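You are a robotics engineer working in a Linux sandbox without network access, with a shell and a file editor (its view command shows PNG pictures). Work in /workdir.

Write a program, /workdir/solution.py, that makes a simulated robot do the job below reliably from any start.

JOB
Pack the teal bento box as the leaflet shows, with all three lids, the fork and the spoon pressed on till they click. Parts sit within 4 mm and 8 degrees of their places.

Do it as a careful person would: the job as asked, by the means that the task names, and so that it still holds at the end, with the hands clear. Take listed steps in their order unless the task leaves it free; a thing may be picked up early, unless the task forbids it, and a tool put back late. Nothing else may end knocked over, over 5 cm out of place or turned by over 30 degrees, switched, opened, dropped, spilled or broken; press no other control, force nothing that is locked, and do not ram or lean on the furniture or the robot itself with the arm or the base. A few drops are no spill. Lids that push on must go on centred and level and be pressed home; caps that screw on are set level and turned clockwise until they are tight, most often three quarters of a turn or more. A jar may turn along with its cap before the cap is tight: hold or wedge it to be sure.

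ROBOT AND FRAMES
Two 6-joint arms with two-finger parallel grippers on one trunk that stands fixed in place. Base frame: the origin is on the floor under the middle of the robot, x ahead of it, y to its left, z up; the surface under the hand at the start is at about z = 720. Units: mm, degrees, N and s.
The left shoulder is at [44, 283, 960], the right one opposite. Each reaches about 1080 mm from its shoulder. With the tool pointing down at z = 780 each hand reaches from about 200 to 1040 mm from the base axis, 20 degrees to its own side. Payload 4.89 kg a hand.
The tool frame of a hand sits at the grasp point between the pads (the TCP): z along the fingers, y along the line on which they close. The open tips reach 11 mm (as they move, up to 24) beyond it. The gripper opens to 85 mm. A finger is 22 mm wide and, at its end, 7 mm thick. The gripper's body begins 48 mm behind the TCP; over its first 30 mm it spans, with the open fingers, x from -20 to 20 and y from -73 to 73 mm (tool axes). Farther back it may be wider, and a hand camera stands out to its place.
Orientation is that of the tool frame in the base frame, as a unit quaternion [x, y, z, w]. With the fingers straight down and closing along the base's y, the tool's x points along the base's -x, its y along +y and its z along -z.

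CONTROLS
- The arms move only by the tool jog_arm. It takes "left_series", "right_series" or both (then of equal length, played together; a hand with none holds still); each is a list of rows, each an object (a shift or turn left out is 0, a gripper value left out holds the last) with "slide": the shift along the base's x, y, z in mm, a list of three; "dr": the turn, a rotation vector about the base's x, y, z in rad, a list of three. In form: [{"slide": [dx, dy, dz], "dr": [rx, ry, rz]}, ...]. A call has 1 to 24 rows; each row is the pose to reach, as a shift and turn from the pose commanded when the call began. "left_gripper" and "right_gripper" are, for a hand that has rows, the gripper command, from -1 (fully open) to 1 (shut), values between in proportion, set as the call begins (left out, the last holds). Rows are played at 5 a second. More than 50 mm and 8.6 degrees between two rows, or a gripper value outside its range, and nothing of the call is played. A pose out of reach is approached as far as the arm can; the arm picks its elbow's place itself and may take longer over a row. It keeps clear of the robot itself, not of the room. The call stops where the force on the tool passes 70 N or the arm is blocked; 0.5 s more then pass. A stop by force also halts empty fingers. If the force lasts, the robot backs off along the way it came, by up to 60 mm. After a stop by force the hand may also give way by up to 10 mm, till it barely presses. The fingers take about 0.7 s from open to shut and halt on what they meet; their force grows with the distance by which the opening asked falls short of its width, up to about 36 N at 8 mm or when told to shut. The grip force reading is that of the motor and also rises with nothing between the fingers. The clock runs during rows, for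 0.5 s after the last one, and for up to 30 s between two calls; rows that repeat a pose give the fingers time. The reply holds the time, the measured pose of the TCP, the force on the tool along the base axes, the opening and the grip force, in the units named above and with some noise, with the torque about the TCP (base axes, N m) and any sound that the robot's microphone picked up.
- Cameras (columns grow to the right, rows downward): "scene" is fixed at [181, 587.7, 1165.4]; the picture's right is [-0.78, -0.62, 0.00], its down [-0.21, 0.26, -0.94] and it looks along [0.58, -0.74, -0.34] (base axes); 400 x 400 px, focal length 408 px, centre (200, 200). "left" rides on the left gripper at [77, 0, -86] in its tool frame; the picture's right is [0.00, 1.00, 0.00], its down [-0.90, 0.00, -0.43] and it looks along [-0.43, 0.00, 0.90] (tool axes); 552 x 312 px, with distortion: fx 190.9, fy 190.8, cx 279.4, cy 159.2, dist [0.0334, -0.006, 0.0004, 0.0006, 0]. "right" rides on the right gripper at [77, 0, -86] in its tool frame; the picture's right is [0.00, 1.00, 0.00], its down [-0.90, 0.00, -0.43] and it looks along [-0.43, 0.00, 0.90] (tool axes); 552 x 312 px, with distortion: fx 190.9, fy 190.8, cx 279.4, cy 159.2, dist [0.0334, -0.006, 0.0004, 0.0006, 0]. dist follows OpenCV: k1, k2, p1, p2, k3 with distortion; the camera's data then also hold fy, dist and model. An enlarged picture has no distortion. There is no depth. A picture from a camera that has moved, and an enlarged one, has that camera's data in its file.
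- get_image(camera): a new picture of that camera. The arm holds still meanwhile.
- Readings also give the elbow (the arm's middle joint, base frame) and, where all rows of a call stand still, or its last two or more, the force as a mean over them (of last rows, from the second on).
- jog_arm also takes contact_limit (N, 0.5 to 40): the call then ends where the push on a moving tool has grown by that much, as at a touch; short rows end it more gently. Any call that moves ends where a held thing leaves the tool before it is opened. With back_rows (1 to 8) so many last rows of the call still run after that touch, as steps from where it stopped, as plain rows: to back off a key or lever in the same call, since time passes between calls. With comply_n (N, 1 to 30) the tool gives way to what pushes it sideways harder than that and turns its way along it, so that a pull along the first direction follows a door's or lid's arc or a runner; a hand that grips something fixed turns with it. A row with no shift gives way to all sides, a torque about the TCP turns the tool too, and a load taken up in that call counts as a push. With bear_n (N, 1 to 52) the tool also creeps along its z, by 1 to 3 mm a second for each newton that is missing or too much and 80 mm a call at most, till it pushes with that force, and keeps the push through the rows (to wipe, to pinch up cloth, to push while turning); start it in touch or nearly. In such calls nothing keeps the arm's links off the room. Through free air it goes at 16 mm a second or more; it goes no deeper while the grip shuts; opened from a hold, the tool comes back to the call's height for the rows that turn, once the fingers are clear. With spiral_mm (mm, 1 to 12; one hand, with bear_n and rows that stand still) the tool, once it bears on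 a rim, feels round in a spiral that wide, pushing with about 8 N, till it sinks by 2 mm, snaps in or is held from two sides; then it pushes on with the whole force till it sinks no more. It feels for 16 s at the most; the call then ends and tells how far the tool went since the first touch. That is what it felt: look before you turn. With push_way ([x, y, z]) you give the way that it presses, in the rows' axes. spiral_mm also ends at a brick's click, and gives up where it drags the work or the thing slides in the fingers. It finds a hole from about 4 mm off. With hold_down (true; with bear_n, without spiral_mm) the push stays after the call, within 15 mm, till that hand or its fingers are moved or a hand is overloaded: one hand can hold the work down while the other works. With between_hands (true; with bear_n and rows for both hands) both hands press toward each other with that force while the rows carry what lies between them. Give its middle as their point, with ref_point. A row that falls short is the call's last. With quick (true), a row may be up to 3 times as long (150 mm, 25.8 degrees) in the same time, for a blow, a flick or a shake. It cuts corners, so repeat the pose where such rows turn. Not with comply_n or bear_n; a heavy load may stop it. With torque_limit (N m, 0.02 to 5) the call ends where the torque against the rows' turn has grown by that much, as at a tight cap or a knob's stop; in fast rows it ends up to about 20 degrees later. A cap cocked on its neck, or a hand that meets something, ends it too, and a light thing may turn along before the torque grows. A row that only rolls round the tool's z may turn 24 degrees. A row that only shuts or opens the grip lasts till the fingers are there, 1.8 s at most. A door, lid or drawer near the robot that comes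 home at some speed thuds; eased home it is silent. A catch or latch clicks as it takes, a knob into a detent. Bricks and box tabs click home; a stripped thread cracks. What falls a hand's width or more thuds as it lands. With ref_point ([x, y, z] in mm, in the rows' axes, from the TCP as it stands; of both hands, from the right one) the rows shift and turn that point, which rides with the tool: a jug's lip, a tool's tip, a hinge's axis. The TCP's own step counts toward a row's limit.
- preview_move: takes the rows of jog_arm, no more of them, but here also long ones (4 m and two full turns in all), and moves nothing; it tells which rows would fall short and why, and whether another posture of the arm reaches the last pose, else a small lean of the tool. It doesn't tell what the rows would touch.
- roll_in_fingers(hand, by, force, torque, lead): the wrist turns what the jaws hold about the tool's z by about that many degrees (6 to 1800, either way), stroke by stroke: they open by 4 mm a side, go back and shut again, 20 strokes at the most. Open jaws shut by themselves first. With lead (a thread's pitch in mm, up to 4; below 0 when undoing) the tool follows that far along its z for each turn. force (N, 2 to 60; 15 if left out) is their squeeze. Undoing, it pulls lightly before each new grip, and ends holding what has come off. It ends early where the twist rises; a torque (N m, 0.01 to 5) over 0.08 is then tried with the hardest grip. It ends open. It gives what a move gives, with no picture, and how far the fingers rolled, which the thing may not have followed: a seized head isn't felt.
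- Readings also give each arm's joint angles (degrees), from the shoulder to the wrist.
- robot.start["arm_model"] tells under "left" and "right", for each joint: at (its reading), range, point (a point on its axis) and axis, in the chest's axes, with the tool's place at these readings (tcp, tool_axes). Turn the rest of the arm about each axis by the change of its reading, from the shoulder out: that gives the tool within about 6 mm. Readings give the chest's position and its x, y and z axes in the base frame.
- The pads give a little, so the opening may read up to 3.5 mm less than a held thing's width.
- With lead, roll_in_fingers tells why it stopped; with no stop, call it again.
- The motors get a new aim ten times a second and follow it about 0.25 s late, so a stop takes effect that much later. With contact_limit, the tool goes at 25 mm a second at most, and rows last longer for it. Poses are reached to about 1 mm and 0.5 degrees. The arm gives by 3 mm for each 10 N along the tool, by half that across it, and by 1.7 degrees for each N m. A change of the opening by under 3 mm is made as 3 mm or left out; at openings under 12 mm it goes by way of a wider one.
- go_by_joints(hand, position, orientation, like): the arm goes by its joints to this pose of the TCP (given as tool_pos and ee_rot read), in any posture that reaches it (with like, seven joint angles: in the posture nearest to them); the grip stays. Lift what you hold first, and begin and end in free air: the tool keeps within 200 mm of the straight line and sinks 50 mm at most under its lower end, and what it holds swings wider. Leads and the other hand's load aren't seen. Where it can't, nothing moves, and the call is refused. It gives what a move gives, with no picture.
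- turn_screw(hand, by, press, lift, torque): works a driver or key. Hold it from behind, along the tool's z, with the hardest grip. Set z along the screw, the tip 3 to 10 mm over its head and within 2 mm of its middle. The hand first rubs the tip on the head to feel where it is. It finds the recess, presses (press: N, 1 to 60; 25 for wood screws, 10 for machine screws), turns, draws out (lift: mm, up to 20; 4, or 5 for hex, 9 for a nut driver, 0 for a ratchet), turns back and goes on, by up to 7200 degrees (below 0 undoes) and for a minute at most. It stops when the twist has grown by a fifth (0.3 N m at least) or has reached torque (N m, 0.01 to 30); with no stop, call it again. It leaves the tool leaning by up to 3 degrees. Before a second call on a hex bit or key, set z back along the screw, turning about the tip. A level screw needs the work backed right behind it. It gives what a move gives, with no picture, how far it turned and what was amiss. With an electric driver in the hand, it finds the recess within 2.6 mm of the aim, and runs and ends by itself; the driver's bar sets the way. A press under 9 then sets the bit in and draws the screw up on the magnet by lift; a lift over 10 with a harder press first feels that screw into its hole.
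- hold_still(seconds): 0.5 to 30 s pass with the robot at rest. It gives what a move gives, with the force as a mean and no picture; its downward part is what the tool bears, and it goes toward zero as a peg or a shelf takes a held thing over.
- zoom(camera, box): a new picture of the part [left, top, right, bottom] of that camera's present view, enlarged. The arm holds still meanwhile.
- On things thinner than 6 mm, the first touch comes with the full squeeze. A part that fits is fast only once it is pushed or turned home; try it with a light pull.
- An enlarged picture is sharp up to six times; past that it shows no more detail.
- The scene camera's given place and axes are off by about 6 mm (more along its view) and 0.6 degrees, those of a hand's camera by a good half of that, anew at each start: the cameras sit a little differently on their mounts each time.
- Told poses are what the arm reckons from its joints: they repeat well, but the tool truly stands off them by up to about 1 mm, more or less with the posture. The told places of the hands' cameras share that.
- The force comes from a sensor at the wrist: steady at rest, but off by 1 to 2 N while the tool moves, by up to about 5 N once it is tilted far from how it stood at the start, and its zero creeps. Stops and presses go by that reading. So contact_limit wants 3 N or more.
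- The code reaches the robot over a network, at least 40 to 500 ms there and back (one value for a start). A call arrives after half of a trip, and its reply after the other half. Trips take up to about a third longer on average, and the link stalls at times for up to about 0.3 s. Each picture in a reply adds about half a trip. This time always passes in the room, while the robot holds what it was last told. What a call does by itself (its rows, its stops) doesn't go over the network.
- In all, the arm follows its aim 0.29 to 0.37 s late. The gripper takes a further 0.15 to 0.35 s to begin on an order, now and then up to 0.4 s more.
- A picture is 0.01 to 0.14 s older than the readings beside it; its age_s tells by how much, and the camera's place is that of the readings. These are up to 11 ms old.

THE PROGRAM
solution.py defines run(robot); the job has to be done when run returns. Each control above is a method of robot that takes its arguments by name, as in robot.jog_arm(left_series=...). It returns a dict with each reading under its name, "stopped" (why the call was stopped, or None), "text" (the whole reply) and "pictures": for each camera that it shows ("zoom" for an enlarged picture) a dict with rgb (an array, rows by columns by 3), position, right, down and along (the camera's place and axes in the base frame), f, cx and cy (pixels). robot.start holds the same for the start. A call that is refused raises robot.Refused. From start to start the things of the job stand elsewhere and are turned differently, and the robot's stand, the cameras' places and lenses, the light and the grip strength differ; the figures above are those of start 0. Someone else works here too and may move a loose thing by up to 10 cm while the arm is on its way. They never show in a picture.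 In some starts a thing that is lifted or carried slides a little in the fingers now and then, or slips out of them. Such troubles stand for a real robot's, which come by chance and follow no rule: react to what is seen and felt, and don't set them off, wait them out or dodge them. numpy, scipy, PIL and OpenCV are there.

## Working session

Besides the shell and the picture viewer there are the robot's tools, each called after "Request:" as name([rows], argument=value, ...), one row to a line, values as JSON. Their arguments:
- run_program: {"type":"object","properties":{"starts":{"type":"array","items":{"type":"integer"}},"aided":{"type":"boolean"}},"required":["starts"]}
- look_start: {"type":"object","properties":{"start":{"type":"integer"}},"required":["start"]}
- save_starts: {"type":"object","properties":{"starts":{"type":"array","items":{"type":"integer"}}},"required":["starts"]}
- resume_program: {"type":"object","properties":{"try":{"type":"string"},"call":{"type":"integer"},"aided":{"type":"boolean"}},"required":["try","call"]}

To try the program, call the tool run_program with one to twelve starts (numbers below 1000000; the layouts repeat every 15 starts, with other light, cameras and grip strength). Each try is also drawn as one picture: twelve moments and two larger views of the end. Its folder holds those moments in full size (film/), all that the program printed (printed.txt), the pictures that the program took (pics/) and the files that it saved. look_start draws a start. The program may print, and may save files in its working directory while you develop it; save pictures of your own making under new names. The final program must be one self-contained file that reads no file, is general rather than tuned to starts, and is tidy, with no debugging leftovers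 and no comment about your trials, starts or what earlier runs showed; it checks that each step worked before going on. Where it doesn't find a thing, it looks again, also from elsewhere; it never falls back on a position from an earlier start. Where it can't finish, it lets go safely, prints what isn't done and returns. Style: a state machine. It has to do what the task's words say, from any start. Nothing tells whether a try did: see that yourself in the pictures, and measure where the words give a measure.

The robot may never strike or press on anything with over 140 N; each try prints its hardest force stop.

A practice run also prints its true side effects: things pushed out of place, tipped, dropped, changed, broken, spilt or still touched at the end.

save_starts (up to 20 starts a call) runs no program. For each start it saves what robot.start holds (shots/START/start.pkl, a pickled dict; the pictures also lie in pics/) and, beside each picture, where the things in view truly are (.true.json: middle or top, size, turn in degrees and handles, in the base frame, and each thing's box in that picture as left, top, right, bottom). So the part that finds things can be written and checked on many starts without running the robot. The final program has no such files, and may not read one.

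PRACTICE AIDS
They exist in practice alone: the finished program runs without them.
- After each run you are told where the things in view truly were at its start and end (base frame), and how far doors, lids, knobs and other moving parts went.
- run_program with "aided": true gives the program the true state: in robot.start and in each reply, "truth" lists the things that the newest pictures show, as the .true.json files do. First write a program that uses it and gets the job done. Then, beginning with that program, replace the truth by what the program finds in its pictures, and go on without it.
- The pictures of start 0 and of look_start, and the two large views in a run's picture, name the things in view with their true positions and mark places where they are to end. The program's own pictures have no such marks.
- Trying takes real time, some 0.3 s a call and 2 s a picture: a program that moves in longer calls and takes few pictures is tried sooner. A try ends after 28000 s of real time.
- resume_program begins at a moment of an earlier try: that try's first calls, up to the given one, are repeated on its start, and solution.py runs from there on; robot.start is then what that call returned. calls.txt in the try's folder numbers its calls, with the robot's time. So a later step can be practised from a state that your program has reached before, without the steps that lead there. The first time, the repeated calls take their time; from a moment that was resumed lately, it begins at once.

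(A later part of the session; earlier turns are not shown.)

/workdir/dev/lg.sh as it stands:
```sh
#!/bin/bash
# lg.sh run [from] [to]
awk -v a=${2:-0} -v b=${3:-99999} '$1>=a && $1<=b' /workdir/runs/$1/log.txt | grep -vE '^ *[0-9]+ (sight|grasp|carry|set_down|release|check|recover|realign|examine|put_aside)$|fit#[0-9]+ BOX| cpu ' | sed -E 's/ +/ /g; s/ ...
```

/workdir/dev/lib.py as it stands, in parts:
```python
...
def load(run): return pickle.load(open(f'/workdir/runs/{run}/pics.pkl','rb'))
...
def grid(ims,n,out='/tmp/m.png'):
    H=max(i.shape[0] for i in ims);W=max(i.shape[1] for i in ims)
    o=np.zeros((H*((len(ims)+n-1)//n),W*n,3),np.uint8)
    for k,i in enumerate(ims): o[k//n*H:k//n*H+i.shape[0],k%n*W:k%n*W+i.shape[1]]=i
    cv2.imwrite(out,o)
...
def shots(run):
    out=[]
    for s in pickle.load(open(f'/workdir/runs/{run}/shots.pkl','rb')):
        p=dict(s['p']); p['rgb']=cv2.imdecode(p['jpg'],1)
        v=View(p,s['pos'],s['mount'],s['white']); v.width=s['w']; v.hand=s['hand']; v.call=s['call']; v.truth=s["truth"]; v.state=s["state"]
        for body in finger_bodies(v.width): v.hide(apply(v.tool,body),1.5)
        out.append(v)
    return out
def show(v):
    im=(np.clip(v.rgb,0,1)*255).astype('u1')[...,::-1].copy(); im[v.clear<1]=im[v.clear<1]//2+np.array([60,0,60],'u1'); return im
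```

Request:
run_program(starts=[200,201,202,203,204,205,206,207,208,209,210,211], aided=true)

```text
start 200: the program ran to its end; ended at 1618 s after 789 calls; force stops 0; side effects: none; picture: runs/025_start200/film.png
truly, at the start (base frame, mm): green box divider middle [917.0, 315.0, 747.0], turned -90.0 degrees; green box divider middle [917.0, 280.0, 747.0], turned -90.0 degrees; tofu spread pot middle [1016.0, 196.0, 743.0], turned 151.0 degrees; pepper spread pot middle [977.0, 115.0, 743.0], turned -90.0 degrees; green broccoli cup middle [923.0, 202.0, 747.0], turned 116.0 degrees; yellow carrot cup middle [862.0, 88.0, 747.0], turned -123.0 degrees; pinwheel wrap middle [725.0, 266.0, 742.0], turned -12.0 degrees; red food pick middle [808.0, 98.0, 735.0], turned -87.0 degrees; pinwheel wrap middle [697.0, -41.0, 742.0], turned 25.0 degrees; red food pick middle [781.0, -110.0, 735.0], turned -2.0 degrees; blue ice pack middle [716.0, -160.0, 738.0], turned 173.0 degrees; purple pot lid middle [801.0, 224.0, 734.0], turned 3.0 degrees; purple pot lid middle [759.0, 40.0, 734.0], turned 151.0 degrees; green bento lid middle [929.0, -360.0, 746.0], turned -90.0 degrees; orange lunch fork middle [797.0, -356.0, 741.0], turned -90.0 degrees; pink lunch spoon middle [737.0, -356.0, 741.0], turned -90.0 degrees
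truly, at the end (base frame, mm): green box divider middle [900.0, -42.0, 751.0], turned -90.0 degrees; green box divider middle [900.0, -117.0, 751.0], turned -90.0 degrees; tofu spread pot middle [863.0, -154.0, 747.0], turned 100.0 degrees; pepper spread pot middle [937.0, -154.0, 747.0], turned 159.0 degrees; green broccoli cup middle [861.0, -79.0, 751.0], turned 101.0 degrees; yellow carrot cup middle [936.0, -79.0, 751.0], turned -116.0 degrees; pinwheel wrap middle [862.0, -5.0, 746.0], turned -61.0 degrees; red food pick middle [937.0, -5.0, 755.0], turned -176.0 degrees; pinwheel wrap middle [937.0, -5.0, 746.0], turned 61.0 degrees; red food pick middle [861.0, -4.0, 755.0], turned 113.0 degrees; blue ice pack middle [949.0, -79.0, 790.0], turned 90.0 degrees; purple pot lid middle [863.0, -154.0, 760.0], turned 10.0 degrees; purple pot lid middle [937.0, -154.0, 760.0], turned 147.0 degrees; green bento lid middle [899.0, -79.0, 788.0], turned -90.0 degrees; orange lunch fork middle [867.0, -81.0, 790.0], turned -89.0 degrees; pink lunch spoon middle [835.0, -81.0, 790.0], turned -90.0 degrees
Trouble: injected: the held thing left the tool
Trouble: injected: the held thing left the tool
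Trouble: injected: the held thing left the tool
Trouble: injected: the held thing left the tool
Trouble: injected: the held thing left the tool
Trouble: injected: the held thing left the tool
The box is packed.

start 201: the program ran to its end; ended at 1490 s after 645 calls; force stops 0; side effects: none; picture: runs/025_start201/film.png
truly, at the start (base frame, mm): green box divider middle [917.0, 215.0, 747.0], turned -90.0 degrees; green box divider middle [917.0, 180.0, 747.0], turned -90.0 degrees; tofu spread pot middle [675.0, 141.0, 739.0], turned -138.0 degrees; pepper spread pot middle [817.0, -4.0, 743.0], turned 139.0 degrees; green broccoli cup middle [882.0, 75.0, 747.0], turned -76.0 degrees; yellow carrot cup middle [763.0, 193.0, 747.0], turned 20.0 degrees; pinwheel wrap middle [893.0, -12.0, 742.0], turned -22.0 degrees; red food pick middle [919.0, -321.0, 735.0], turned 115.0 degrees; pinwheel wrap middle [702.0, -138.0, 742.0], turned -95.0 degrees; red food pick middle [753.0, 102.0, 735.0], turned 10.0 degrees; blue ice pack middle [746.0, -270.0, 738.0], turned -54.0 degrees; purple pot lid middle [998.0, 39.0, 734.0], turned 92.0 degrees; purple pot lid middle [678.0, -23.0, 731.0], turned -84.0 degrees; green bento lid middle [924.0, -518.0, 746.0], turned -99.0 degrees; orange lunch fork middle [797.0, -456.0, 741.0], turned -90.0 degrees; pink lunch spoon middle [737.0, -456.0, 741.0], turned -90.0 degrees
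truly, at the end (base frame, mm): green box divider middle [897.0, -143.0, 751.0], turned -90.0 degrees; green box divider middle [897.0, -217.0, 751.0], turned -90.0 degrees; tofu spread pot middle [861.0, -255.0, 747.0], turned -110.0 degrees; pepper spread pot middle [935.0, -254.0, 747.0], turned 62.0 degrees; green broccoli cup middle [859.0, -180.0, 751.0], turned 12.0 degrees; yellow carrot cup middle [934.0, -180.0, 751.0], turned -14.0 degrees; pinwheel wrap middle [934.0, -104.0, 746.0], turned -51.0 degrees; red food pick middle [934.0, -104.0, 755.0], turned 111.0 degrees; blue ice pack middle [789.0, -284.0, 738.0], turned -70.0 degrees; purple pot lid middle [861.0, -255.0, 760.0], turned -6.0 degrees; purple pot lid middle [935.0, -254.0, 760.0], turned 4.0 degrees; green bento lid middle [897.0, -180.0, 789.0], turned -90.0 degrees; orange lunch fork middle [797.0, -456.0, 741.0], turned -90.0 degrees; pink lunch spoon middle [737.0, -456.0, 741.0], turned -90.0 degrees; white prep board middle [857.0, -180.0, 736.0], turned -90.0 degrees; teal bento box middle [897.0, -180.0, 753.0], turned -90.0 degrees
Trouble: injected: the held thing left the tool
Trouble: injected: the held thing left the tool
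Trouble: stopped in row 10 (right hand): the held thing left the tool; the commanded pose is now the measured one
Trouble: injected: the held thing left the tool
Not done: ice pack, fork, spoon

start 202: the program ran to its end; ended at 1746 s after 787 calls; force stops 0; side effects: none; picture: runs/025_start202/film.png
truly, at the start (base frame, mm): green box divider middle [917.0, 265.0, 747.0], turned -90.0 degrees; green box divider middle [917.0, 230.0, 747.0], turned -90.0 degrees; tofu spread pot middle [1007.0, 170.0, 743.0], turned 73.0 degrees; pepper spread pot middle [977.0, 65.0, 743.0], turned -90.0 degrees; green broccoli cup middle [877.0, 168.0, 747.0], turned 50.0 degrees; yellow carrot cup middle [899.0, 31.0, 747.0], turned -143.0 degrees; pinwheel wrap middle [746.0, 223.0, 742.0], turned -94.0 degrees; red food pick middle [698.0, 55.0, 735.0], turned 62.0 degrees; pinwheel wrap middle [786.0, 41.0, 742.0], turned -46.0 degrees; red food pick middle [692.0, -20.0, 735.0], turned -103.0 degrees; blue ice pack middle [740.0, -266.0, 738.0], turned -111.0 degrees; purple pot lid middle [782.0, 142.0, 734.0], turned -65.0 degrees; purple pot lid middle [681.0, -81.0, 731.0], turned 1.0 degrees; green bento lid middle [929.0, -410.0, 746.0], turned -90.0 degrees; orange lunch fork middle [797.0, -406.0, 741.0], turned -90.0 degrees; pink lunch spoon middle [737.0, -406.0, 741.0], turned -90.0 degrees
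truly, at the end (base frame, mm): green box divider middle [897.0, -92.0, 751.0], turned 90.0 degrees; green box divider middle [899.0, -166.0, 751.0], turned -90.0 degrees; tofu spread pot middle [862.0, -205.0, 747.0], turned 10.0 degrees; pepper spread pot middle [936.0, -204.0, 747.0], turned -176.0 degrees; green broccoli cup middle [860.0, -131.0, 751.0], turned 128.0 degrees; yellow carrot cup middle [935.0, -129.0, 751.0], turned -142.0 degrees; pinwheel wrap middle [936.0, -54.0, 746.0], turned -83.0 degrees; red food pick middle [812.0, -59.0, 735.0], turned 167.0 degrees; pinwheel wrap middle [860.0, -55.0, 746.0], turned -109.0 degrees; red food pick middle [936.0, -54.0, 755.0], turned -70.0 degrees; blue ice pack middle [740.0, -266.0, 738.0], turned -111.0 degrees; purple pot lid middle [936.0, -204.0, 760.0], turned 159.0 degrees; purple pot lid middle [862.0, -205.0, 760.0], turned 101.0 degrees; green bento lid middle [929.0, -410.0, 746.0], turned -90.0 degrees; orange lunch fork middle [797.0, -406.0, 741.0], turned -90.0 degrees; pink lunch spoon middle [737.0, -406.0, 741.0], turned -90.0 degrees
Trouble: injected: the held thing left the tool
Trouble: injected: the held thing left the tool
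Trouble: injected: the held thing left the tool
Trouble: injected: the held thing left the tool
Trouble: injected: the held thing left the tool
Trouble: injected: the held thing left the tool
Not done: front wrap's pick, big lid, ice pack, fork, spoon

start 203: the program ran to its end; ended at 931 s after 376 calls; force stops 0; side effects: none; picture: runs/025_start203/film.png
truly, at the start (base frame, mm): green box divider middle [817.0, 365.0, 747.0], turned -90.0 degrees; green box divider middle [817.0, 330.0, 747.0], turned -90.0 degrees; tofu spread pot middle [934.0, 250.0, 740.0], turned -5.0 degrees; pepper spread pot middle [580.0, 12.0, 740.0], turned 115.0 degrees; green broccoli cup middle [799.0, 276.0, 747.0], turned 139.0 degrees; yellow carrot cup middle [797.0, 165.0, 747.0], turned -90.0 degrees; pinwheel wrap middle [704.0, 202.0, 742.0], turned 93.0 degrees; red food pick middle [621.0, 67.0, 735.0], turned -115.0 degrees; pinwheel wrap middle [621.0, 311.0, 742.0], turned -60.0 degrees; red food pick middle [632.0, -54.0, 735.0], turned -86.0 degrees; blue ice pack middle [634.0, -115.0, 738.0], turned 169.0 degrees; purple pot lid middle [714.0, 272.0, 734.0], turned 167.0 degrees; purple pot lid middle [637.0, 125.0, 734.0], turned 90.0 degrees; green bento lid middle [829.0, -310.0, 746.0], turned -90.0 degrees; orange lunch fork middle [697.0, -306.0, 741.0], turned -90.0 degrees; pink lunch spoon middle [637.0, -306.0, 741.0], turned -90.0 degrees
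truly, at the end (base frame, mm): green box divider middle [797.0, -67.0, 751.0], turned -90.0 degrees; green box divider middle [797.0, 7.0, 751.0], turned -90.0 degrees; tofu spread pot middle [934.0, 250.0, 740.0], turned -5.0 degrees; pepper spread pot middle [752.0, -43.0, 757.0], turned 155.0 degrees; green broccoli cup middle [799.0, 276.0, 747.0], turned 139.0 degrees; yellow carrot cup middle [797.0, 165.0, 747.0], turned -90.0 degrees; pinwheel wrap middle [704.0, 202.0, 742.0], turned 93.0 degrees; red food pick middle [622.0, 68.0, 735.0], turned -115.0 degrees; pinwheel wrap middle [621.0, 311.0, 742.0], turned -60.0 degrees; red food pick middle [632.0, -52.0, 735.0], turned -86.0 degrees; blue ice pack middle [634.0, -115.0, 738.0], turned 169.0 degrees; purple pot lid middle [714.0, 272.0, 734.0], turned 167.0 degrees; purple pot lid middle [637.0, 125.0, 734.0], turned 90.0 degrees; green bento lid middle [829.0, -310.0, 746.0], turned -90.0 degrees; orange lunch fork middle [697.0, -306.0, 741.0], turned -90.0 degrees; pink lunch spoon middle [637.0, -306.0, 741.0], turned -90.0 degrees
Trouble: injected: the held thing left the tool
Trouble: injected: the held thing left the tool
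Not done: pepper pot, tofu pot, pepper pot's lid, tofu pot's lid, carrot cup, broccoli cup, back wrap, front wrap, back wrap's pick, front wrap's pick, big lid, ice pack, fork, spoon

start 204: the program ran to its end; ended at 1957 s after 916 calls; force stops 0; side effects: none; picture: runs/025_start204/film.png
truly, at the start (base frame, mm): green box divider middle [917.0, 365.0, 747.0], turned -90.0 degrees; green box divider middle [917.0, 330.0, 747.0], turned -90.0 degrees; tofu spread pot middle [1015.0, 264.0, 743.0], turned -62.0 degrees; pepper spread pot middle [1001.0, 178.0, 743.0], turned 75.0 degrees; green broccoli cup middle [897.0, 260.0, 747.0], turned -90.0 degrees; yellow carrot cup middle [908.0, 144.0, 747.0], turned -161.0 degrees; pinwheel wrap middle [817.0, 260.0, 742.0], turned -90.0 degrees; red food pick middle [692.0, 144.0, 735.0], turned 82.0 degrees; pinwheel wrap middle [825.0, 148.0, 742.0], turned -137.0 degrees; red food pick middle [693.0, 97.0, 735.0], turned 102.0 degrees; blue ice pack middle [696.0, -21.0, 738.0], turned -98.0 degrees; purple pot lid middle [743.0, 269.0, 734.0], turned -104.0 degrees; purple pot lid middle [800.0, 397.0, 732.0], turned 94.0 degrees; green bento lid middle [970.0, -387.0, 746.0], turned -34.0 degrees; orange lunch fork middle [797.0, -306.0, 741.0], turned -90.0 degrees; pink lunch spoon middle [737.0, -306.0, 741.0], turned -90.0 degrees
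truly, at the end (base frame, mm): green box divider middle [898.0, -67.0, 751.0], turned -90.0 degrees; green box divider middle [898.0, 8.0, 751.0], turned -90.0 degrees; tofu spread pot middle [862.0, -105.0, 747.0], turned -79.0 degrees; pepper spread pot middle [936.0, -106.0, 747.0], turned 11.0 degrees; green broccoli cup middle [860.0, -30.0, 751.0], turned -151.0 degrees; yellow carrot cup middle [934.0, -30.0, 751.0], turned 172.0 degrees; pinwheel wrap middle [860.0, 46.0, 746.0], turned -165.0 degrees; red food pick middle [935.0, 44.0, 755.0], turned 104.0 degrees; pinwheel wrap middle [935.0, 44.0, 746.0], turned -164.0 degrees; red food pick middle [768.0, 106.0, 746.0], turned 96.0 degrees; blue ice pack middle [696.0, -21.0, 738.0], turned -98.0 degrees; purple pot lid middle [936.0, -106.0, 760.0], turned 156.0 degrees; purple pot lid middle [862.0, -105.0, 760.0], turned -56.0 degrees; green bento lid middle [970.0, -387.0, 746.0], turned -34.0 degrees; orange lunch fork middle [797.0, -306.0, 741.0], turned -90.0 degrees; pink lunch spoon middle [737.0, -306.0, 741.0], turned -90.0 degrees
Trouble: injected: the held thing left the tool
Trouble: injected: the held thing left the tool
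Trouble: injected: the held thing left the tool
Trouble: injected: the held thing left the tool
Trouble: injected: the held thing left the tool
Trouble: injected: the held thing left the tool
Trouble: stopped in row 5 (left hand): the held thing left the tool; the commanded pose is now the measured one
Trouble: stopped in row 8 (left hand): the held thing left the tool; the commanded pose is now the measured one
Not done: front wrap's pick, big lid, ice pack, fork, spoon

start 205: the program ran to its end; ended at 752 s after 338 calls; force stops 0; side effects: none; picture: runs/025_start205/film.png
truly, at the start (base frame, mm): green box divider middle [867.0, 365.0, 747.0], turned -90.0 degrees; green box divider middle [867.0, 330.0, 747.0], turned -90.0 degrees; tofu spread pot middle [969.0, 266.0, 743.0], turned -18.0 degrees; pepper spread pot middle [923.0, 178.0, 743.0], turned 37.0 degrees; green broccoli cup middle [756.0, 205.0, 747.0], turned -81.0 degrees; yellow carrot cup middle [847.0, 210.0, 747.0], turned 176.0 degrees; pinwheel wrap middle [752.0, 354.0, 742.0], turned -110.0 degrees; red food pick middle [655.0, 292.0, 735.0], turned 77.0 degrees; pinwheel wrap middle [631.0, -93.0, 739.0], turned 61.0 degrees; red food pick middle [705.0, -117.0, 735.0], turned -25.0 degrees; blue ice pack middle [834.0, -209.0, 738.0], turned 173.0 degrees; purple pot lid middle [643.0, 45.0, 734.0], turned 20.0 degrees; purple pot lid middle [647.0, 147.0, 734.0], turned 46.0 degrees; green bento lid middle [942.0, -378.0, 745.0], turned -159.0 degrees; orange lunch fork middle [747.0, -306.0, 741.0], turned -90.0 degrees; pink lunch spoon middle [687.0, -306.0, 741.0], turned -90.0 degrees
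truly, at the end (base frame, mm): green box divider middle [848.0, 8.0, 751.0], turned -90.0 degrees; green box divider middle [848.0, -66.0, 751.0], turned -90.0 degrees; tofu spread pot middle [969.0, 266.0, 743.0], turned -18.0 degrees; pepper spread pot middle [923.0, 178.0, 743.0], turned 37.0 degrees; green broccoli cup middle [756.0, 205.0, 747.0], turned -81.0 degrees; yellow carrot cup middle [847.0, 210.0, 747.0], turned 176.0 degrees; pinwheel wrap middle [752.0, 354.0, 742.0], turned -110.0 degrees; red food pick middle [654.0, 291.0, 735.0], turned 77.0 degrees; pinwheel wrap middle [631.0, -93.0, 739.0], turned 61.0 degrees; red food pick middle [707.0, -117.0, 735.0], turned -25.0 degrees; blue ice pack middle [834.0, -209.0, 738.0], turned 173.0 degrees; purple pot lid middle [643.0, 45.0, 734.0], turned 20.0 degrees; purple pot lid middle [647.0, 147.0, 734.0], turned 46.0 degrees; green bento lid middle [942.0, -378.0, 745.0], turned -159.0 degrees; orange lunch fork middle [747.0, -306.0, 741.0], turned -90.0 degrees; pink lunch spoon middle [687.0, -306.0, 741.0], turned -90.0 degrees
Trouble: injected: the held thing left the tool
Not done: left divider, pepper pot, tofu pot, pepper pot's lid, tofu pot's lid, carrot cup, broccoli cup, back wrap, front wrap, back wrap's pick, front wrap's pick, big lid, ice pack, fork, spoon

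start 206: the program ran to its end; ended at 2011 s after 834 calls; force stops 0; side effects: none; picture: runs/025_start206/film.png
truly, at the start (base frame, mm): green box divider middle [917.0, 315.0, 747.0], turned -90.0 degrees; green box divider middle [917.0, 280.0, 747.0], turned -90.0 degrees; tofu spread pot middle [1004.0, 158.0, 743.0], turned 121.0 degrees; pepper spread pot middle [886.0, 100.0, 743.0], turned 19.0 degrees; green broccoli cup middle [909.0, 228.0, 747.0], turned 92.0 degrees; yellow carrot cup middle [738.0, 244.0, 747.0], turned -11.0 degrees; pinwheel wrap middle [811.0, 173.0, 742.0], turned 2.0 degrees; red food pick middle [774.0, 302.0, 735.0], turned -114.0 degrees; pinwheel wrap middle [678.0, -38.0, 738.0], turned 98.0 degrees; red food pick middle [836.0, -220.0, 735.0], turned -162.0 degrees; blue ice pack middle [723.0, -140.0, 738.0], turned 17.0 degrees; purple pot lid middle [737.0, 165.0, 734.0], turned 90.0 degrees; purple pot lid middle [747.0, 36.0, 734.0], turned -61.0 degrees; green bento lid middle [929.0, -360.0, 746.0], turned -90.0 degrees; orange lunch fork middle [797.0, -356.0, 741.0], turned -90.0 degrees; pink lunch spoon middle [737.0, -356.0, 741.0], turned -90.0 degrees
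truly, at the end (base frame, mm): green box divider middle [899.0, -117.0, 751.0], turned -90.0 degrees; green box divider middle [897.0, -43.0, 751.0], turned 90.0 degrees; tofu spread pot middle [861.0, -155.0, 747.0], turned -23.0 degrees; pepper spread pot middle [935.0, -155.0, 747.0], turned -47.0 degrees; green broccoli cup middle [861.0, -80.0, 751.0], turned 64.0 degrees; yellow carrot cup middle [934.0, -79.0, 751.0], turned 3.0 degrees; pinwheel wrap middle [859.0, -5.0, 746.0], turned 167.0 degrees; red food pick middle [934.0, -4.0, 755.0], turned 80.0 degrees; pinwheel wrap middle [934.0, -4.0, 746.0], turned 16.0 degrees; red food pick middle [860.0, -5.0, 755.0], turned 85.0 degrees; blue ice pack middle [946.0, -79.0, 791.0], turned 90.0 degrees; purple pot lid middle [861.0, -155.0, 760.0], turned -33.0 degrees; purple pot lid middle [935.0, -155.0, 760.0], turned 178.0 degrees; green bento lid middle [898.0, -80.0, 789.0], turned -90.0 degrees; orange lunch fork middle [866.0, -81.0, 791.0], turned -89.0 degrees; pink lunch spoon middle [755.0, -147.0, 737.0], turned -103.0 degrees
Trouble: injected: the held thing left the tool
Trouble: injected: the held thing left the tool
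Trouble: injected: the held thing left the tool
Trouble: stopped in row 11 (left hand): the held thing left the tool; the commanded pose is now the measured one
Trouble: stopped in row 1 (right hand): the held thing left the tool; the commanded pose is now the measured one
Trouble: injected: the held thing left the tool
Trouble: injected: the held thing left the tool
Not done: spoon

start 207: the program ran to its end; ended at 1046 s after 441 calls; force stops 0; side effects: none; picture: runs/025_start207/film.png
truly, at the start (base frame, mm): green box divider middle [817.0, 365.0, 747.0], turned -90.0 degrees; green box divider middle [817.0, 330.0, 747.0], turned -90.0 degrees; tofu spread pot middle [910.0, 241.0, 743.0], turned 163.0 degrees; pepper spread pot middle [877.0, 165.0, 743.0], turned -90.0 degrees; green broccoli cup middle [837.0, 266.0, 747.0], turned -8.0 degrees; yellow carrot cup middle [728.0, 152.0, 747.0], turned -179.0 degrees; pinwheel wrap middle [708.0, 274.0, 742.0], turned 127.0 degrees; red food pick middle [782.0, 190.0, 735.0], turned 89.0 degrees; pinwheel wrap middle [598.0, 24.0, 742.0], turned 26.0 degrees; red food pick middle [696.0, -130.0, 735.0], turned -179.0 degrees; blue ice pack middle [605.0, -126.0, 738.0], turned 82.0 degrees; purple pot lid middle [666.0, 371.0, 734.0], turned 32.0 degrees; purple pot lid middle [590.0, 135.0, 734.0], turned 24.0 degrees; green bento lid middle [829.0, -310.0, 746.0], turned -90.0 degrees; orange lunch fork middle [697.0, -306.0, 741.0], turned -90.0 degrees; pink lunch spoon middle [637.0, -306.0, 741.0], turned -90.0 degrees
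truly, at the end (base frame, mm): green box divider middle [798.0, 7.0, 751.0], turned -90.0 degrees; green box divider middle [798.0, -67.0, 751.0], turned 90.0 degrees; tofu spread pot middle [762.0, -106.0, 747.0], turned 175.0 degrees; pepper spread pot middle [836.0, -106.0, 747.0], turned -133.0 degrees; green broccoli cup middle [837.0, 266.0, 747.0], turned -8.0 degrees; yellow carrot cup middle [842.0, -19.0, 758.0], turned -135.0 degrees; pinwheel wrap middle [708.0, 274.0, 742.0], turned 127.0 degrees; red food pick middle [782.0, 192.0, 735.0], turned 89.0 degrees; pinwheel wrap middle [598.0, 24.0, 742.0], turned 26.0 degrees; red food pick middle [694.0, -130.0, 735.0], turned -179.0 degrees; blue ice pack middle [605.0, -126.0, 738.0], turned 82.0 degrees; purple pot lid middle [762.0, -106.0, 760.0], turned 79.0 degrees; purple pot lid middle [836.0, -106.0, 760.0], turned -58.0 degrees; green bento lid middle [829.0, -310.0, 746.0], turned -90.0 degrees; orange lunch fork middle [697.0, -306.0, 741.0], turned -90.0 degrees; pink lunch spoon middle [637.0, -306.0, 741.0], turned -90.0 degrees
Trouble: injected: the held thing left the tool
Trouble: injected: the held thing left the tool
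Trouble: the fingers met something on their way down
Trouble: the fingers met something on their way down
Trouble: the fingers met something on their way down
Not done: carrot cup, broccoli cup, back wrap, front wrap, back wrap's pick, front wrap's pick, big lid, ice pack, fork, spoon

start 208: the program ran to its end; ended at 756 s after 337 calls; force stops 0; side effects: none; picture: runs/025_start208/film.png
truly, at the start (base frame, mm): green box divider middle [817.0, 265.0, 747.0], turned -90.0 degrees; green box divider middle [817.0, 230.0, 747.0], turned -90.0 degrees; tofu spread pot middle [931.0, 179.0, 740.0], turned -85.0 degrees; pepper spread pot middle [909.0, 61.0, 743.0], turned -84.0 degrees; green broccoli cup middle [797.0, 160.0, 747.0], turned -90.0 degrees; yellow carrot cup middle [619.0, 29.0, 747.0], turned -144.0 degrees; pinwheel wrap middle [723.0, 190.0, 742.0], turned -79.0 degrees; red food pick middle [821.0, 55.0, 735.0], turned -38.0 degrees; pinwheel wrap middle [703.0, 252.0, 742.0], turned 103.0 degrees; red food pick middle [584.0, 178.0, 726.0], turned -1.0 degrees; blue ice pack middle [636.0, -212.0, 738.0], turned -46.0 degrees; purple pot lid middle [645.0, 175.0, 734.0], turned 107.0 degrees; purple pot lid middle [717.0, 43.0, 734.0], turned 162.0 degrees; green bento lid middle [822.0, -467.0, 746.0], turned 83.0 degrees; orange lunch fork middle [697.0, -406.0, 741.0], turned -90.0 degrees; pink lunch spoon middle [637.0, -406.0, 741.0], turned -90.0 degrees
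truly, at the end (base frame, mm): green box divider middle [796.0, -92.0, 751.0], turned -90.0 degrees; green box divider middle [798.0, -166.0, 751.0], turned -90.0 degrees; tofu spread pot middle [932.0, 179.0, 740.0], turned -85.0 degrees; pepper spread pot middle [848.0, -125.0, 757.0], turned -89.0 degrees; green broccoli cup middle [797.0, 160.0, 747.0], turned -90.0 degrees; yellow carrot cup middle [619.0, 29.0, 747.0], turned -144.0 degrees; pinwheel wrap middle [723.0, 190.0, 742.0], turned -79.0 degrees; red food pick middle [821.0, 55.0, 735.0], turned -38.0 degrees; pinwheel wrap middle [703.0, 252.0, 742.0], turned 103.0 degrees; red food pick middle [584.0, 178.0, 726.0], turned -1.0 degrees; blue ice pack middle [636.0, -212.0, 738.0], turned -46.0 degrees; purple pot lid middle [645.0, 175.0, 734.0], turned 107.0 degrees; purple pot lid middle [717.0, 43.0, 734.0], turned 162.0 degrees; green bento lid middle [822.0, -467.0, 746.0], turned 83.0 degrees; orange lunch fork middle [697.0, -406.0, 741.0], turned -90.0 degrees; pink lunch spoon middle [637.0, -406.0, 741.0], turned -90.0 degrees
Trouble: injected: the held thing left the tool
Not done: pepper pot, tofu pot, pepper pot's lid, tofu pot's lid, carrot cup, broccoli cup, back wrap, front wrap, back wrap's pick, front wrap's pick, big lid, ice pack, fork, spoon

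start 209: the program ran to its end; ended at 1729 s after 827 calls; force stops 0; side effects: none; picture: runs/025_start209/film.png
truly, at the start (base frame, mm): green box divider middle [817.0, 415.0, 747.0], turned -90.0 degrees; green box divider middle [817.0, 380.0, 747.0], turned -90.0 degrees; tofu spread pot middle [939.0, 293.0, 739.0], turned -23.0 degrees; pepper spread pot middle [877.0, 215.0, 743.0], turned -90.0 degrees; green broccoli cup middle [797.0, 310.0, 747.0], turned -90.0 degrees; yellow carrot cup middle [797.0, 215.0, 747.0], turned -90.0 degrees; pinwheel wrap middle [717.0, 310.0, 742.0], turned -90.0 degrees; pinwheel wrap middle [704.0, 224.0, 742.0], turned -30.0 degrees; red food pick middle [565.0, 86.0, 726.0], turned -169.0 degrees; blue ice pack middle [604.0, -73.0, 738.0], turned -44.0 degrees; purple pot lid middle [650.0, 343.0, 734.0], turned -103.0 degrees; purple pot lid middle [615.0, 207.0, 734.0], turned 37.0 degrees; green bento lid middle [829.0, -260.0, 746.0], turned -90.0 degrees; orange lunch fork middle [697.0, -256.0, 741.0], turned -90.0 degrees; pink lunch spoon middle [637.0, -256.0, 741.0], turned -90.0 degrees; red pusher middle [692.0, 590.0, 763.0], turned -90.0 degrees
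truly, at the end (base frame, mm): green box divider middle [798.0, -17.0, 751.0], turned -90.0 degrees; green box divider middle [798.0, 58.0, 751.0], turned -90.0 degrees; tofu spread pot middle [760.0, -55.0, 747.0], turned -78.0 degrees; pepper spread pot middle [835.0, -55.0, 747.0], turned -106.0 degrees; green broccoli cup middle [761.0, 21.0, 751.0], turned -36.0 degrees; yellow carrot cup middle [835.0, 20.0, 751.0], turned 149.0 degrees; pinwheel wrap middle [833.0, 96.0, 746.0], turned -139.0 degrees; pinwheel wrap middle [760.0, 96.0, 746.0], turned 10.0 degrees; red food pick middle [833.0, 96.0, 755.0], turned -133.0 degrees; blue ice pack middle [846.0, 21.0, 791.0], turned -90.0 degrees; purple pot lid middle [761.0, -55.0, 761.0], turned -67.0 degrees; purple pot lid middle [835.0, -55.0, 760.0], turned 3.0 degrees; green bento lid middle [798.0, 20.0, 789.0], turned -90.0 degrees; orange lunch fork middle [766.0, 19.0, 791.0], turned -90.0 degrees; pink lunch spoon middle [704.0, -63.0, 733.0], turned -90.0 degrees; white prep board middle [757.0, 20.0, 736.0], turned -90.0 degrees
Trouble: injected: the held thing left the tool
Trouble: injected: the held thing left the tool
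Trouble: injected: the held thing left the tool
Trouble: injected: the held thing left the tool
Trouble: injected: the held thing left the tool
Trouble: injected: the held thing left the tool
Not done: spoon

start 210: the program ran to its end; ended at 782 s after 327 calls; force stops 0; side effects: none; picture: runs/025_start210/film.png
truly, at the start (base frame, mm): green box divider middle [817.0, 215.0, 747.0], turned -90.0 degrees; green box divider middle [817.0, 180.0, 747.0], turned -90.0 degrees; tofu spread pot middle [937.0, 151.0, 739.0], turned 167.0 degrees; pepper spread pot middle [895.0, 61.0, 743.0], turned -179.0 degrees; green broccoli cup middle [699.0, 211.0, 747.0], turned -168.0 degrees; yellow carrot cup middle [817.0, -12.0, 747.0], turned -21.0 degrees; pinwheel wrap middle [652.0, 137.0, 742.0], turned 86.0 degrees; red food pick middle [606.0, -187.0, 735.0], turned 97.0 degrees; pinwheel wrap middle [631.0, 55.0, 742.0], turned 63.0 degrees; red food pick middle [699.0, 17.0, 735.0], turned 34.0 degrees; blue ice pack middle [664.0, -265.0, 738.0], turned -104.0 degrees; purple pot lid middle [795.0, 101.0, 734.0], turned -39.0 degrees; purple pot lid middle [622.0, -41.0, 734.0], turned -10.0 degrees; green bento lid middle [825.0, -448.0, 746.0], turned 83.0 degrees; orange lunch fork middle [697.0, -456.0, 741.0], turned -90.0 degrees; pink lunch spoon middle [637.0, -456.0, 741.0], turned -90.0 degrees
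truly, at the end (base frame, mm): green box divider middle [797.0, -142.0, 751.0], turned -90.0 degrees; green box divider middle [798.0, -217.0, 751.0], turned -90.0 degrees; tofu spread pot middle [760.0, -255.0, 747.0], turned 134.0 degrees; pepper spread pot middle [642.0, -562.0, 743.0], turned 123.0 degrees; green broccoli cup middle [699.0, 211.0, 747.0], turned -168.0 degrees; yellow carrot cup middle [870.0, -23.0, 747.0], turned -27.0 degrees; pinwheel wrap middle [652.0, 137.0, 742.0], turned 86.0 degrees; red food pick middle [606.0, -185.0, 735.0], turned 97.0 degrees; pinwheel wrap middle [631.0, 55.0, 742.0], turned 63.0 degrees; red food pick middle [700.0, 18.0, 735.0], turned 34.0 degrees; blue ice pack middle [664.0, -265.0, 738.0], turned -104.0 degrees; purple pot lid middle [832.0, -188.0, 742.0], turned 131.0 degrees; purple pot lid middle [622.0, -41.0, 734.0], turned -10.0 degrees; green bento lid middle [825.0, -448.0, 746.0], turned 83.0 degrees; orange lunch fork middle [697.0, -456.0, 741.0], turned -90.0 degrees; pink lunch spoon middle [637.0, -456.0, 741.0], turned -90.0 degrees
Trouble: injected: the held thing left the tool
Trouble: the fingers met something on their way down
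Not done: pepper pot, pepper pot's lid, tofu pot's lid, carrot cup, broccoli cup, back wrap, front wrap, back wrap's pick, front wrap's pick, big lid, ice pack, fork, spoon

start 211: the program ran to its end; ended at 685 s after 282 calls; force stops 0; side effects: none; picture: runs/025_start211/film.png
truly, at the start (base frame, mm): green box divider middle [867.0, 265.0, 747.0], turned -90.0 degrees; green box divider middle [867.0, 230.0, 747.0], turned -90.0 degrees; tofu spread pot middle [986.0, 177.0, 739.0], turned 94.0 degrees; pepper spread pot middle [936.0, 46.0, 743.0], turned 36.0 degrees; green broccoli cup middle [863.0, 158.0, 747.0], turned -81.0 degrees; yellow carrot cup middle [664.0, 218.0, 747.0], turned -14.0 degrees; pinwheel wrap middle [652.0, -99.0, 742.0], turned 2.0 degrees; red food pick middle [769.0, 103.0, 735.0], turned 91.0 degrees; pinwheel wrap middle [822.0, 83.0, 742.0], turned 77.0 degrees; red food pick middle [835.0, 37.0, 735.0], turned -84.0 degrees; blue ice pack middle [674.0, -224.0, 738.0], turned 32.0 degrees; purple pot lid middle [744.0, 191.0, 734.0], turned 78.0 degrees; purple pot lid middle [650.0, 43.0, 734.0], turned 167.0 degrees; green bento lid middle [901.0, -455.0, 746.0], turned -88.0 degrees; orange lunch fork middle [747.0, -406.0, 741.0], turned -90.0 degrees; pink lunch spoon middle [687.0, -406.0, 741.0], turned -90.0 degrees
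truly, at the end (base frame, mm): green box divider middle [847.0, -167.0, 751.0], turned -90.0 degrees; green box divider middle [862.0, 119.0, 730.0], turned -179.0 degrees; tofu spread pot middle [986.0, 177.0, 739.0], turned 94.0 degrees; pepper spread pot middle [861.0, 183.0, 743.0], turned 40.0 degrees; green broccoli cup middle [680.0, 123.0, 747.0], turned -87.0 degrees; yellow carrot cup middle [664.0, 218.0, 747.0], turned -14.0 degrees; pinwheel wrap middle [652.0, -99.0, 742.0], turned 2.0 degrees; red food pick middle [706.0, -294.0, 735.0], turned 90.0 degrees; pinwheel wrap middle [736.0, 37.0, 742.0], turned 101.0 degrees; red food pick middle [835.0, 39.0, 735.0], turned -84.0 degrees; blue ice pack middle [674.0, -224.0, 738.0], turned 32.0 degrees; purple pot lid middle [744.0, 191.0, 734.0], turned 78.0 degrees; purple pot lid middle [650.0, 43.0, 734.0], turned 167.0 degrees; green bento lid middle [901.0, -455.0, 746.0], turned -88.0 degrees; orange lunch fork middle [747.0, -406.0, 741.0], turned -90.0 degrees; pink lunch spoon middle [687.0, -406.0, 741.0], turned -90.0 degrees
Trouble: stopped in row 6 (left hand): the held thing left the tool; the commanded pose is now the measured one
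Trouble: injected: the held thing left the tool
Not done: left divider, pepper pot, tofu pot, pepper pot's lid, tofu pot's lid, carrot cup, broccoli cup, back wrap, front wrap, back wrap's pick, front wrap's pick, big lid, ice pack, fork, spoon
```

```bash
cd /workdir
for s in 203 205 208 211; do echo "=== $s"; grep -E "INJECT|examined|=====|->|found" runs/025_start$s/log.txt | grep -v "judged" | awk '/INJECT/{f=1} f' | sed -E 's/ +/ /g' | cut -c1-170 | head -14; done
```

```text
=== 203
 74 INJECT divider f 0.22 [816.8 330. 807.4] box [ 19.7 360. 78.6]
 78 -> survey divider
 95 found [('divide', 816, 329, 745)]
 104 examined divider judge [816.2 328.5 746.1] lean 5 TRUE green box divider [816.0, 329.0, 747.0] 6 -90.0
 112 ===== left divider try 3 L cost 3.3 w 3 room 8.8 tilt 5 0 [816.2 328.5 746.1]
 130 ===== pepper pot try 1 R cost 5.1 w 47 room 14.0 tilt 5 0 [577.1 11.8 735.6]
 138 INJECT pepper pot f 0.42 [695.1 -41. 806.6] box [-101.9 -11.1 77.6]
 142 -> survey pepper pot
 161 found [('pepper', 739, -48, 767)]
 171 examined pepper pot survey [739. -47.9 767. ] lean 0 TRUE pepper spread pot [752.0, -43.0, 757.0] 55 155.0
 188 found [('pepper', 755, -38, 767)]
 196 examined pepper pot survey [754.7 -38. 766.8] lean 0 TRUE pepper spread pot [752.0, -43.0, 757.0] 55 155.0
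 214 found [('pepper', 737, -30, 767)]
 223 examined pepper pot survey [736.7 -30. 766.8] lean 0 TRUE pepper spread pot [752.0, -43.0, 757.0] 55 155.0
=== 205
 85 INJECT divider f 0.85 [846.7 7.2 807.1] box [-0.2 37. 78. ]
 89 -> survey divider
 106 found [('divide', 846, 7, 751)]
 116 examined divider survey [846.5 7.5 750.7] lean 1 TRUE green box divider [848.0, 8.0, 751.0] 0 -90.0
 135 found [('divide', 846, 8, 758)]
 146 examined divider survey [846.7 8.6 757.6] lean 5 TRUE green box divider [848.0, 8.0, 751.0] 0 -90.0
 165 found [('divide', 847, 7, 751)]
 175 examined divider survey [847.1 7.7 751.3] lean 2 TRUE green box divider [848.0, 8.0, 751.0] 0 -90.0
 194 found [('divide', 847, 8, 751)]
 204 examined divider survey [847.6 8. 750.7] lean 1 TRUE green box divider [848.0, 8.0, 751.0] 0 -90.0
 222 found [('divide', 846, 8, 751)]
 232 examined divider survey [846. 7.8 750.5] lean 1 TRUE green box divider [848.0, 8.0, 751.0] 0 -90.0
 251 found [('divide', 846, 9, 756)]
 262 examined divider survey [846.7 8.7 756.2] lean 5 TRUE green box divider [848.0, 8.0, 751.0] 0 -90.0
=== 208
 95 INJECT pepper pot f 0.62 [ 862.7 -103.1 803.3] box [65.3 26.9 74.2]
 99 -> survey pepper pot
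 116 found [('spoon', 638, -448, 744), ('fork', 847, -120, 740), ('pepper', 851, -130, 767)]
 125 examined pepper pot survey [ 851.5 -131.4 767.1] lean 0 TRUE pepper spread pot [848.0, -125.0, 757.0] 96 -89.0
 144 found [('spoon', 637, -407, 740), ('fork', 839, -140, 752), ('pepper', 839, -118, 752)]
 154 examined pepper pot survey [ 839.6 -119.4 752.1] lean 0 TRUE pepper spread pot [848.0, -125.0, 757.0] 96 -89.0
 172 found [('spoon', 637, -407, 740), ('fork', 837, -124, 767), ('pepper', 871, -126, 740)]
 182 examined pepper pot survey [ 871.5 -127.5 740.1] lean 0 TRUE pepper spread pot [848.0, -125.0, 757.0] 96 -89.0
 200 found [('spoon', 637, -407, 740), ('fork', 697, -408, 742), ('pepper', 845, -152, 740)]
 210 examined pepper pot survey [ 845.4 -153.4 740.1] lean 0 TRUE pepper spread pot [848.0, -125.0, 757.0] 96 -89.0
 227 found [('spoon', 637, -407, 740), ('big li', 804, -456, 744), ('fork', 847, -120, 740), ('pepper', 863, -94, 740)]
 236 examined pepper pot survey [863.7 -95.5 740.1] lean 0 TRUE pepper spread pot [848.0, -125.0, 757.0] 96 -89.0
 255 found [('big li', 846, -462, 732), ('spoon', 636, -458, 732), ('fork', 835, -136, 740), ('pepper', 722, 176, 759)]
 265 examined fork survey [ 835.5 -137.4 740.1] lean 0 TRUE pepper spread pot [848.0, -125.0, 757.0] 96 -89.0
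=== 211
 121 INJECT divider f 0.33 [862.5 158.8 806.5] box [ 16.5 289.5 77.4]
 125 -> survey divider
 144 found [('divide', 860, 103, 748)]
 154 examined divider judge [862. 117.6 729.6] lean 90 TRUE green box divider [862.0, 119.0, 730.0] 90 -168.0
 166 -> sight broccoli cup
 184 -> sight wrap
 203 -> sight pick
 222 -> sight pepper pot
 240 -> grasp pepper pot
 254 -> grasp pepper pot
 268 -> grasp pepper pot
```

```bash
cd /workdir; W=150 dev/lg.sh 025_start203 161 172; W=150 dev/lg.sh 025_start205 106 118;  W=150 dev/lg.sh 025_start208 99 126; python - <<'E'
import sys; sys.path.insert(0,'/workdir/dev')
from lib import *
ims=[]
for run,n in (('025_start203',1),('025_start205',0),('025_start208',0)):
    V=shots(run); S=pickle.load(open(f'/workdir/runs/{run}/searches.pkl','rb'))[n]
    ims+=[cv2.resize(show(V[i]),None,fx=.75,fy=.75) for i in S['views']]
grid(ims,4)
E
```

```text
 161 found [('pepper', 739, -48, 767)]
 171 search#1 [55, 56, 57, 58] None
 171 examined pepper pot survey [739. -47.9 767.] lean 0 TRUE pepper spread pot [752.0, -43.0, 757.0] 55 155.0
 171 survey
 106 found [('divide', 846, 7, 751)]
 116 search#0 [38, 39, 40, 41] None
 116 examined divider survey [846.5 7.5 750.7] lean 1 TRUE green box divider [848.0, 8.0, 751.0] 0 -90.0
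 116 survey
 99 -> survey pepper pot
 99 survey
 116 found [('spoon', 638, -448, 744), ('fork', 847, -120, 740), ('pepper', 851, -130, 767)]
 125 search#0 [39, 40, 41, 42] None
 125 examined pepper pot survey [851.5 -131.4 767.1] lean 0 TRUE pepper spread pot [848.0, -125.0, 757.0] 96 -89.0
 125 survey
```

View /tmp/m.png

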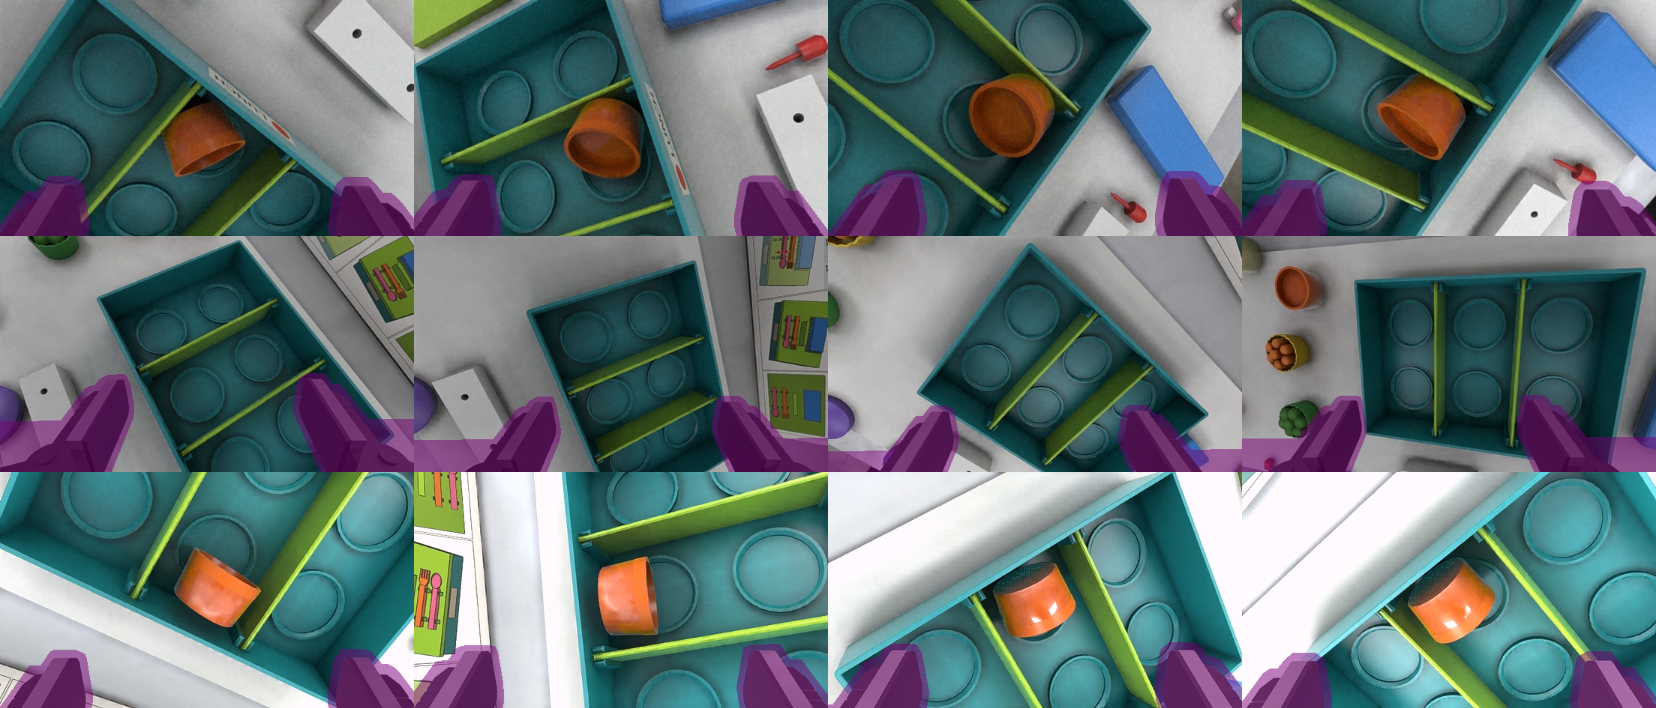

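```bash
cd /workdir; for s in 201 202 204 206 207 209 210; do echo "=== $s"; n=$(grep -n "INJECT\|left the tool" runs/025_start$s/log.txt | tail -1 | cut -d: -f1); [ $s = 207 -o $s = 210 ] && n=$(grep -n INJECT runs/025_start$s/log.txt | tail -1 | cut -d: -f1); tail -n +$((n-2)) runs/025_start$s/log.txt | grep -E "INJECT|examined|=====|-> (sight|grasp)|found|believ|!!" | grep -v "judged\|injected" | sed -E 's/ +/ /g; s/TRUE \w+ /TRUE /' | cut -c1-140 | head -9; done
```

```text
=== 201
 500 INJECT ice pack f 0.23 [ 775.3 -255.7 838.9] box [-121.6 -75.7 109.7]
 523 found [('ice pa', 789, -284, 738)]
 533 examined ice pack judge [ 789.3 -283.3 738.2] lean 0 TRUE ice pack [789.0, -284.0, 738.0] 0 -70.0
 559 found [('ice pa', 790, -283, 736)]
 569 examined ice pack judge [ 789.3 -283.3 738.2] lean 0 TRUE ice pack [789.0, -284.0, 738.0] 0 -70.0
 588 found [('ice pa', 789, -283, 742)]
 598 examined ice pack judge [ 789.4 -283.4 738.2] lean 0 TRUE ice pack [789.0, -284.0, 738.0] 0 -70.0
 616 found [('ice pa', 790, -284, 737)]
 626 examined ice pack judge [ 789.4 -283.5 738.2] lean 0 TRUE ice pack [789.0, -284.0, 738.0] 0 -70.0
=== 202
=== 204
 665 !! Blocked('stopped in row 8 (left hand): the held thing left the tool; the commanded pose is now the measured one')
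 689 found [('wrap', 849, 114, 742), ('pick', 905, 60, 740)]
 700 examined pick judge [904.3 58.7 754.5] lean 180 TRUE food pick [904.0, 59.0, 750.0] 180 59.0
 708 ===== back wrap try 6 L cost 8.0 staged w 12.7 room 3.2 tilt 8 8 [904.3 58.7 754.5]
 732 examined wrap judge [849. 114.2 741.8] lean 0 TRUE wrap [849.0, 114.0, 742.0] 0 160.0
 732 ===== back wrap try 8 L cost 7.5 w 42 room 13.9 tilt 16 16 [849. 114.2 741.8]
 748 ===== back wrap's pick try 8 R cost 15.9 staged w 12.7 room 14.0 tilt 0 2 [691.8 144.9 735.7]
 767 ===== back wrap's pick try 9 L cost 11.4 w 12.7 room 14.0 tilt 56 34 [720.6 130.4 735.4]
 782 ===== front wrap's pick try 1 L cost 2.5 staged w 12.7 room 14.0 tilt 0 0 [768.4 105.7 746.5]
=== 206
 691 INJECT spoon f 0.65 [ 796.5 -183.9 815.3] box [-100.7 -103.8 86.3]
 713 found [('spoon', 754, -145, 738)]
 723 examined spoon judge [ 753.9 -146.2 737.1] lean 50 TRUE lunch spoon [755.0, -147.0, 737.0] 50 -103.0
 750 found [('spoon', 754, -146, 740)]
 760 examined spoon judge [ 754.1 -146.1 736.6] lean 50 TRUE lunch spoon [755.0, -147.0, 737.0] 50 -103.0
 777 found [('spoon', 745, -188, 744)]
 786 examined spoon judge [ 754. -145.9 737.2] lean 50 TRUE lunch spoon [755.0, -147.0, 737.0] 50 -103.0
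 805 found [('spoon', 747, -186, 732)]
 815 examined spoon judge [ 754.1 -146. 736.5] lean 49 TRUE lunch spoon [755.0, -147.0, 737.0] 50 -103.0
=== 207
 273 INJECT carrot cup f 0.71 [806.8 15.4 806.5] box [10.2 45.2 77.4]
 295 found [('carrot', 847, -17, 755)]
 303 examined carrot cup judge [842.3 -18.6 758.2] lean 104 TRUE carrot cup [842.0, -19.0, 758.0] 104 -126.0
 329 found [('carrot', 846, -16, 756)]
 339 examined carrot cup judge [842.4 -18.8 758.8] lean 105 TRUE carrot cup [842.0, -19.0, 758.0] 104 -126.0
 339 ===== carrot cup try 5 L cost 43.7 PASS w48s w 36 room 0.4 tilt 35 41 [842.4 -18.8 758.8]
 341 !! Blocked('the fingers met something on their way down')
 360 found [('carrot', 841, -18, 767)]
 370 examined carrot cup judge [841.9 -18.5 758.9] lean 106 TRUE carrot cup [842.0, -19.0, 758.0] 106 -133.0
=== 209
 690 INJECT spoon f 0.59 [697.5 -83.5 816.9] box [-100. -104.1 87.8]
 712 found [('spoon', 704, -64, 733)]
 720 examined spoon judge [704.3 -63.8 734. ] lean 0 TRUE lunch spoon [704.0, -63.0, 733.0] 0 -90.0
 747 found [('spoon', 704, -63, 733)]
 755 examined spoon judge [704.3 -63.9 734. ] lean 0 TRUE lunch spoon [704.0, -63.0, 733.0] 0 -90.0
 774 found [('spoon', 704, -64, 731)]
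 784 examined spoon judge [704.2 -63.9 734. ] lean 0 TRUE lunch spoon [704.0, -63.0, 733.0] 0 -90.0
 801 found [('spoon', 704, -64, 733)]
 810 examined spoon judge [704.3 -63.8 734. ] lean 0 TRUE lunch spoon [704.0, -63.0, 733.0] 0 -90.0
=== 210
 146 INJECT pot lid f 0.63 [ 821.1 -135.8 795.6] box [24. 43.6 65.9]
 167 found [('pot li', 831, -188, 744), ('carrot', 870, -24, 748)]
 176 examined pot lid judge [ 831.6 -187.7 743.9] lean 0 TRUE pot lid [831.0, -188.0, 742.0] 180 131.0
 184 -> sight pepper pot
 223 found [('pot li', 832, -188, 745), ('carrot', 870, -24, 748)]
 233 examined pot lid judge [ 831.6 -187.5 743.9] lean 0 TRUE pot lid [831.0, -188.0, 742.0] 180 131.0
 251 found [('pot li', 831, -188, 746), ('carrot', 870, -24, 748)]
 261 examined pot lid judge [ 831.6 -187.6 743.7] lean 0 TRUE pot lid [831.0, -188.0, 742.0] 180 131.0
 261 ===== pepper pot try 6 R cost 27.7 staged w 53.6 room 0.4 tilt 0 0 [ 831.6 -187.6 743.7]
```

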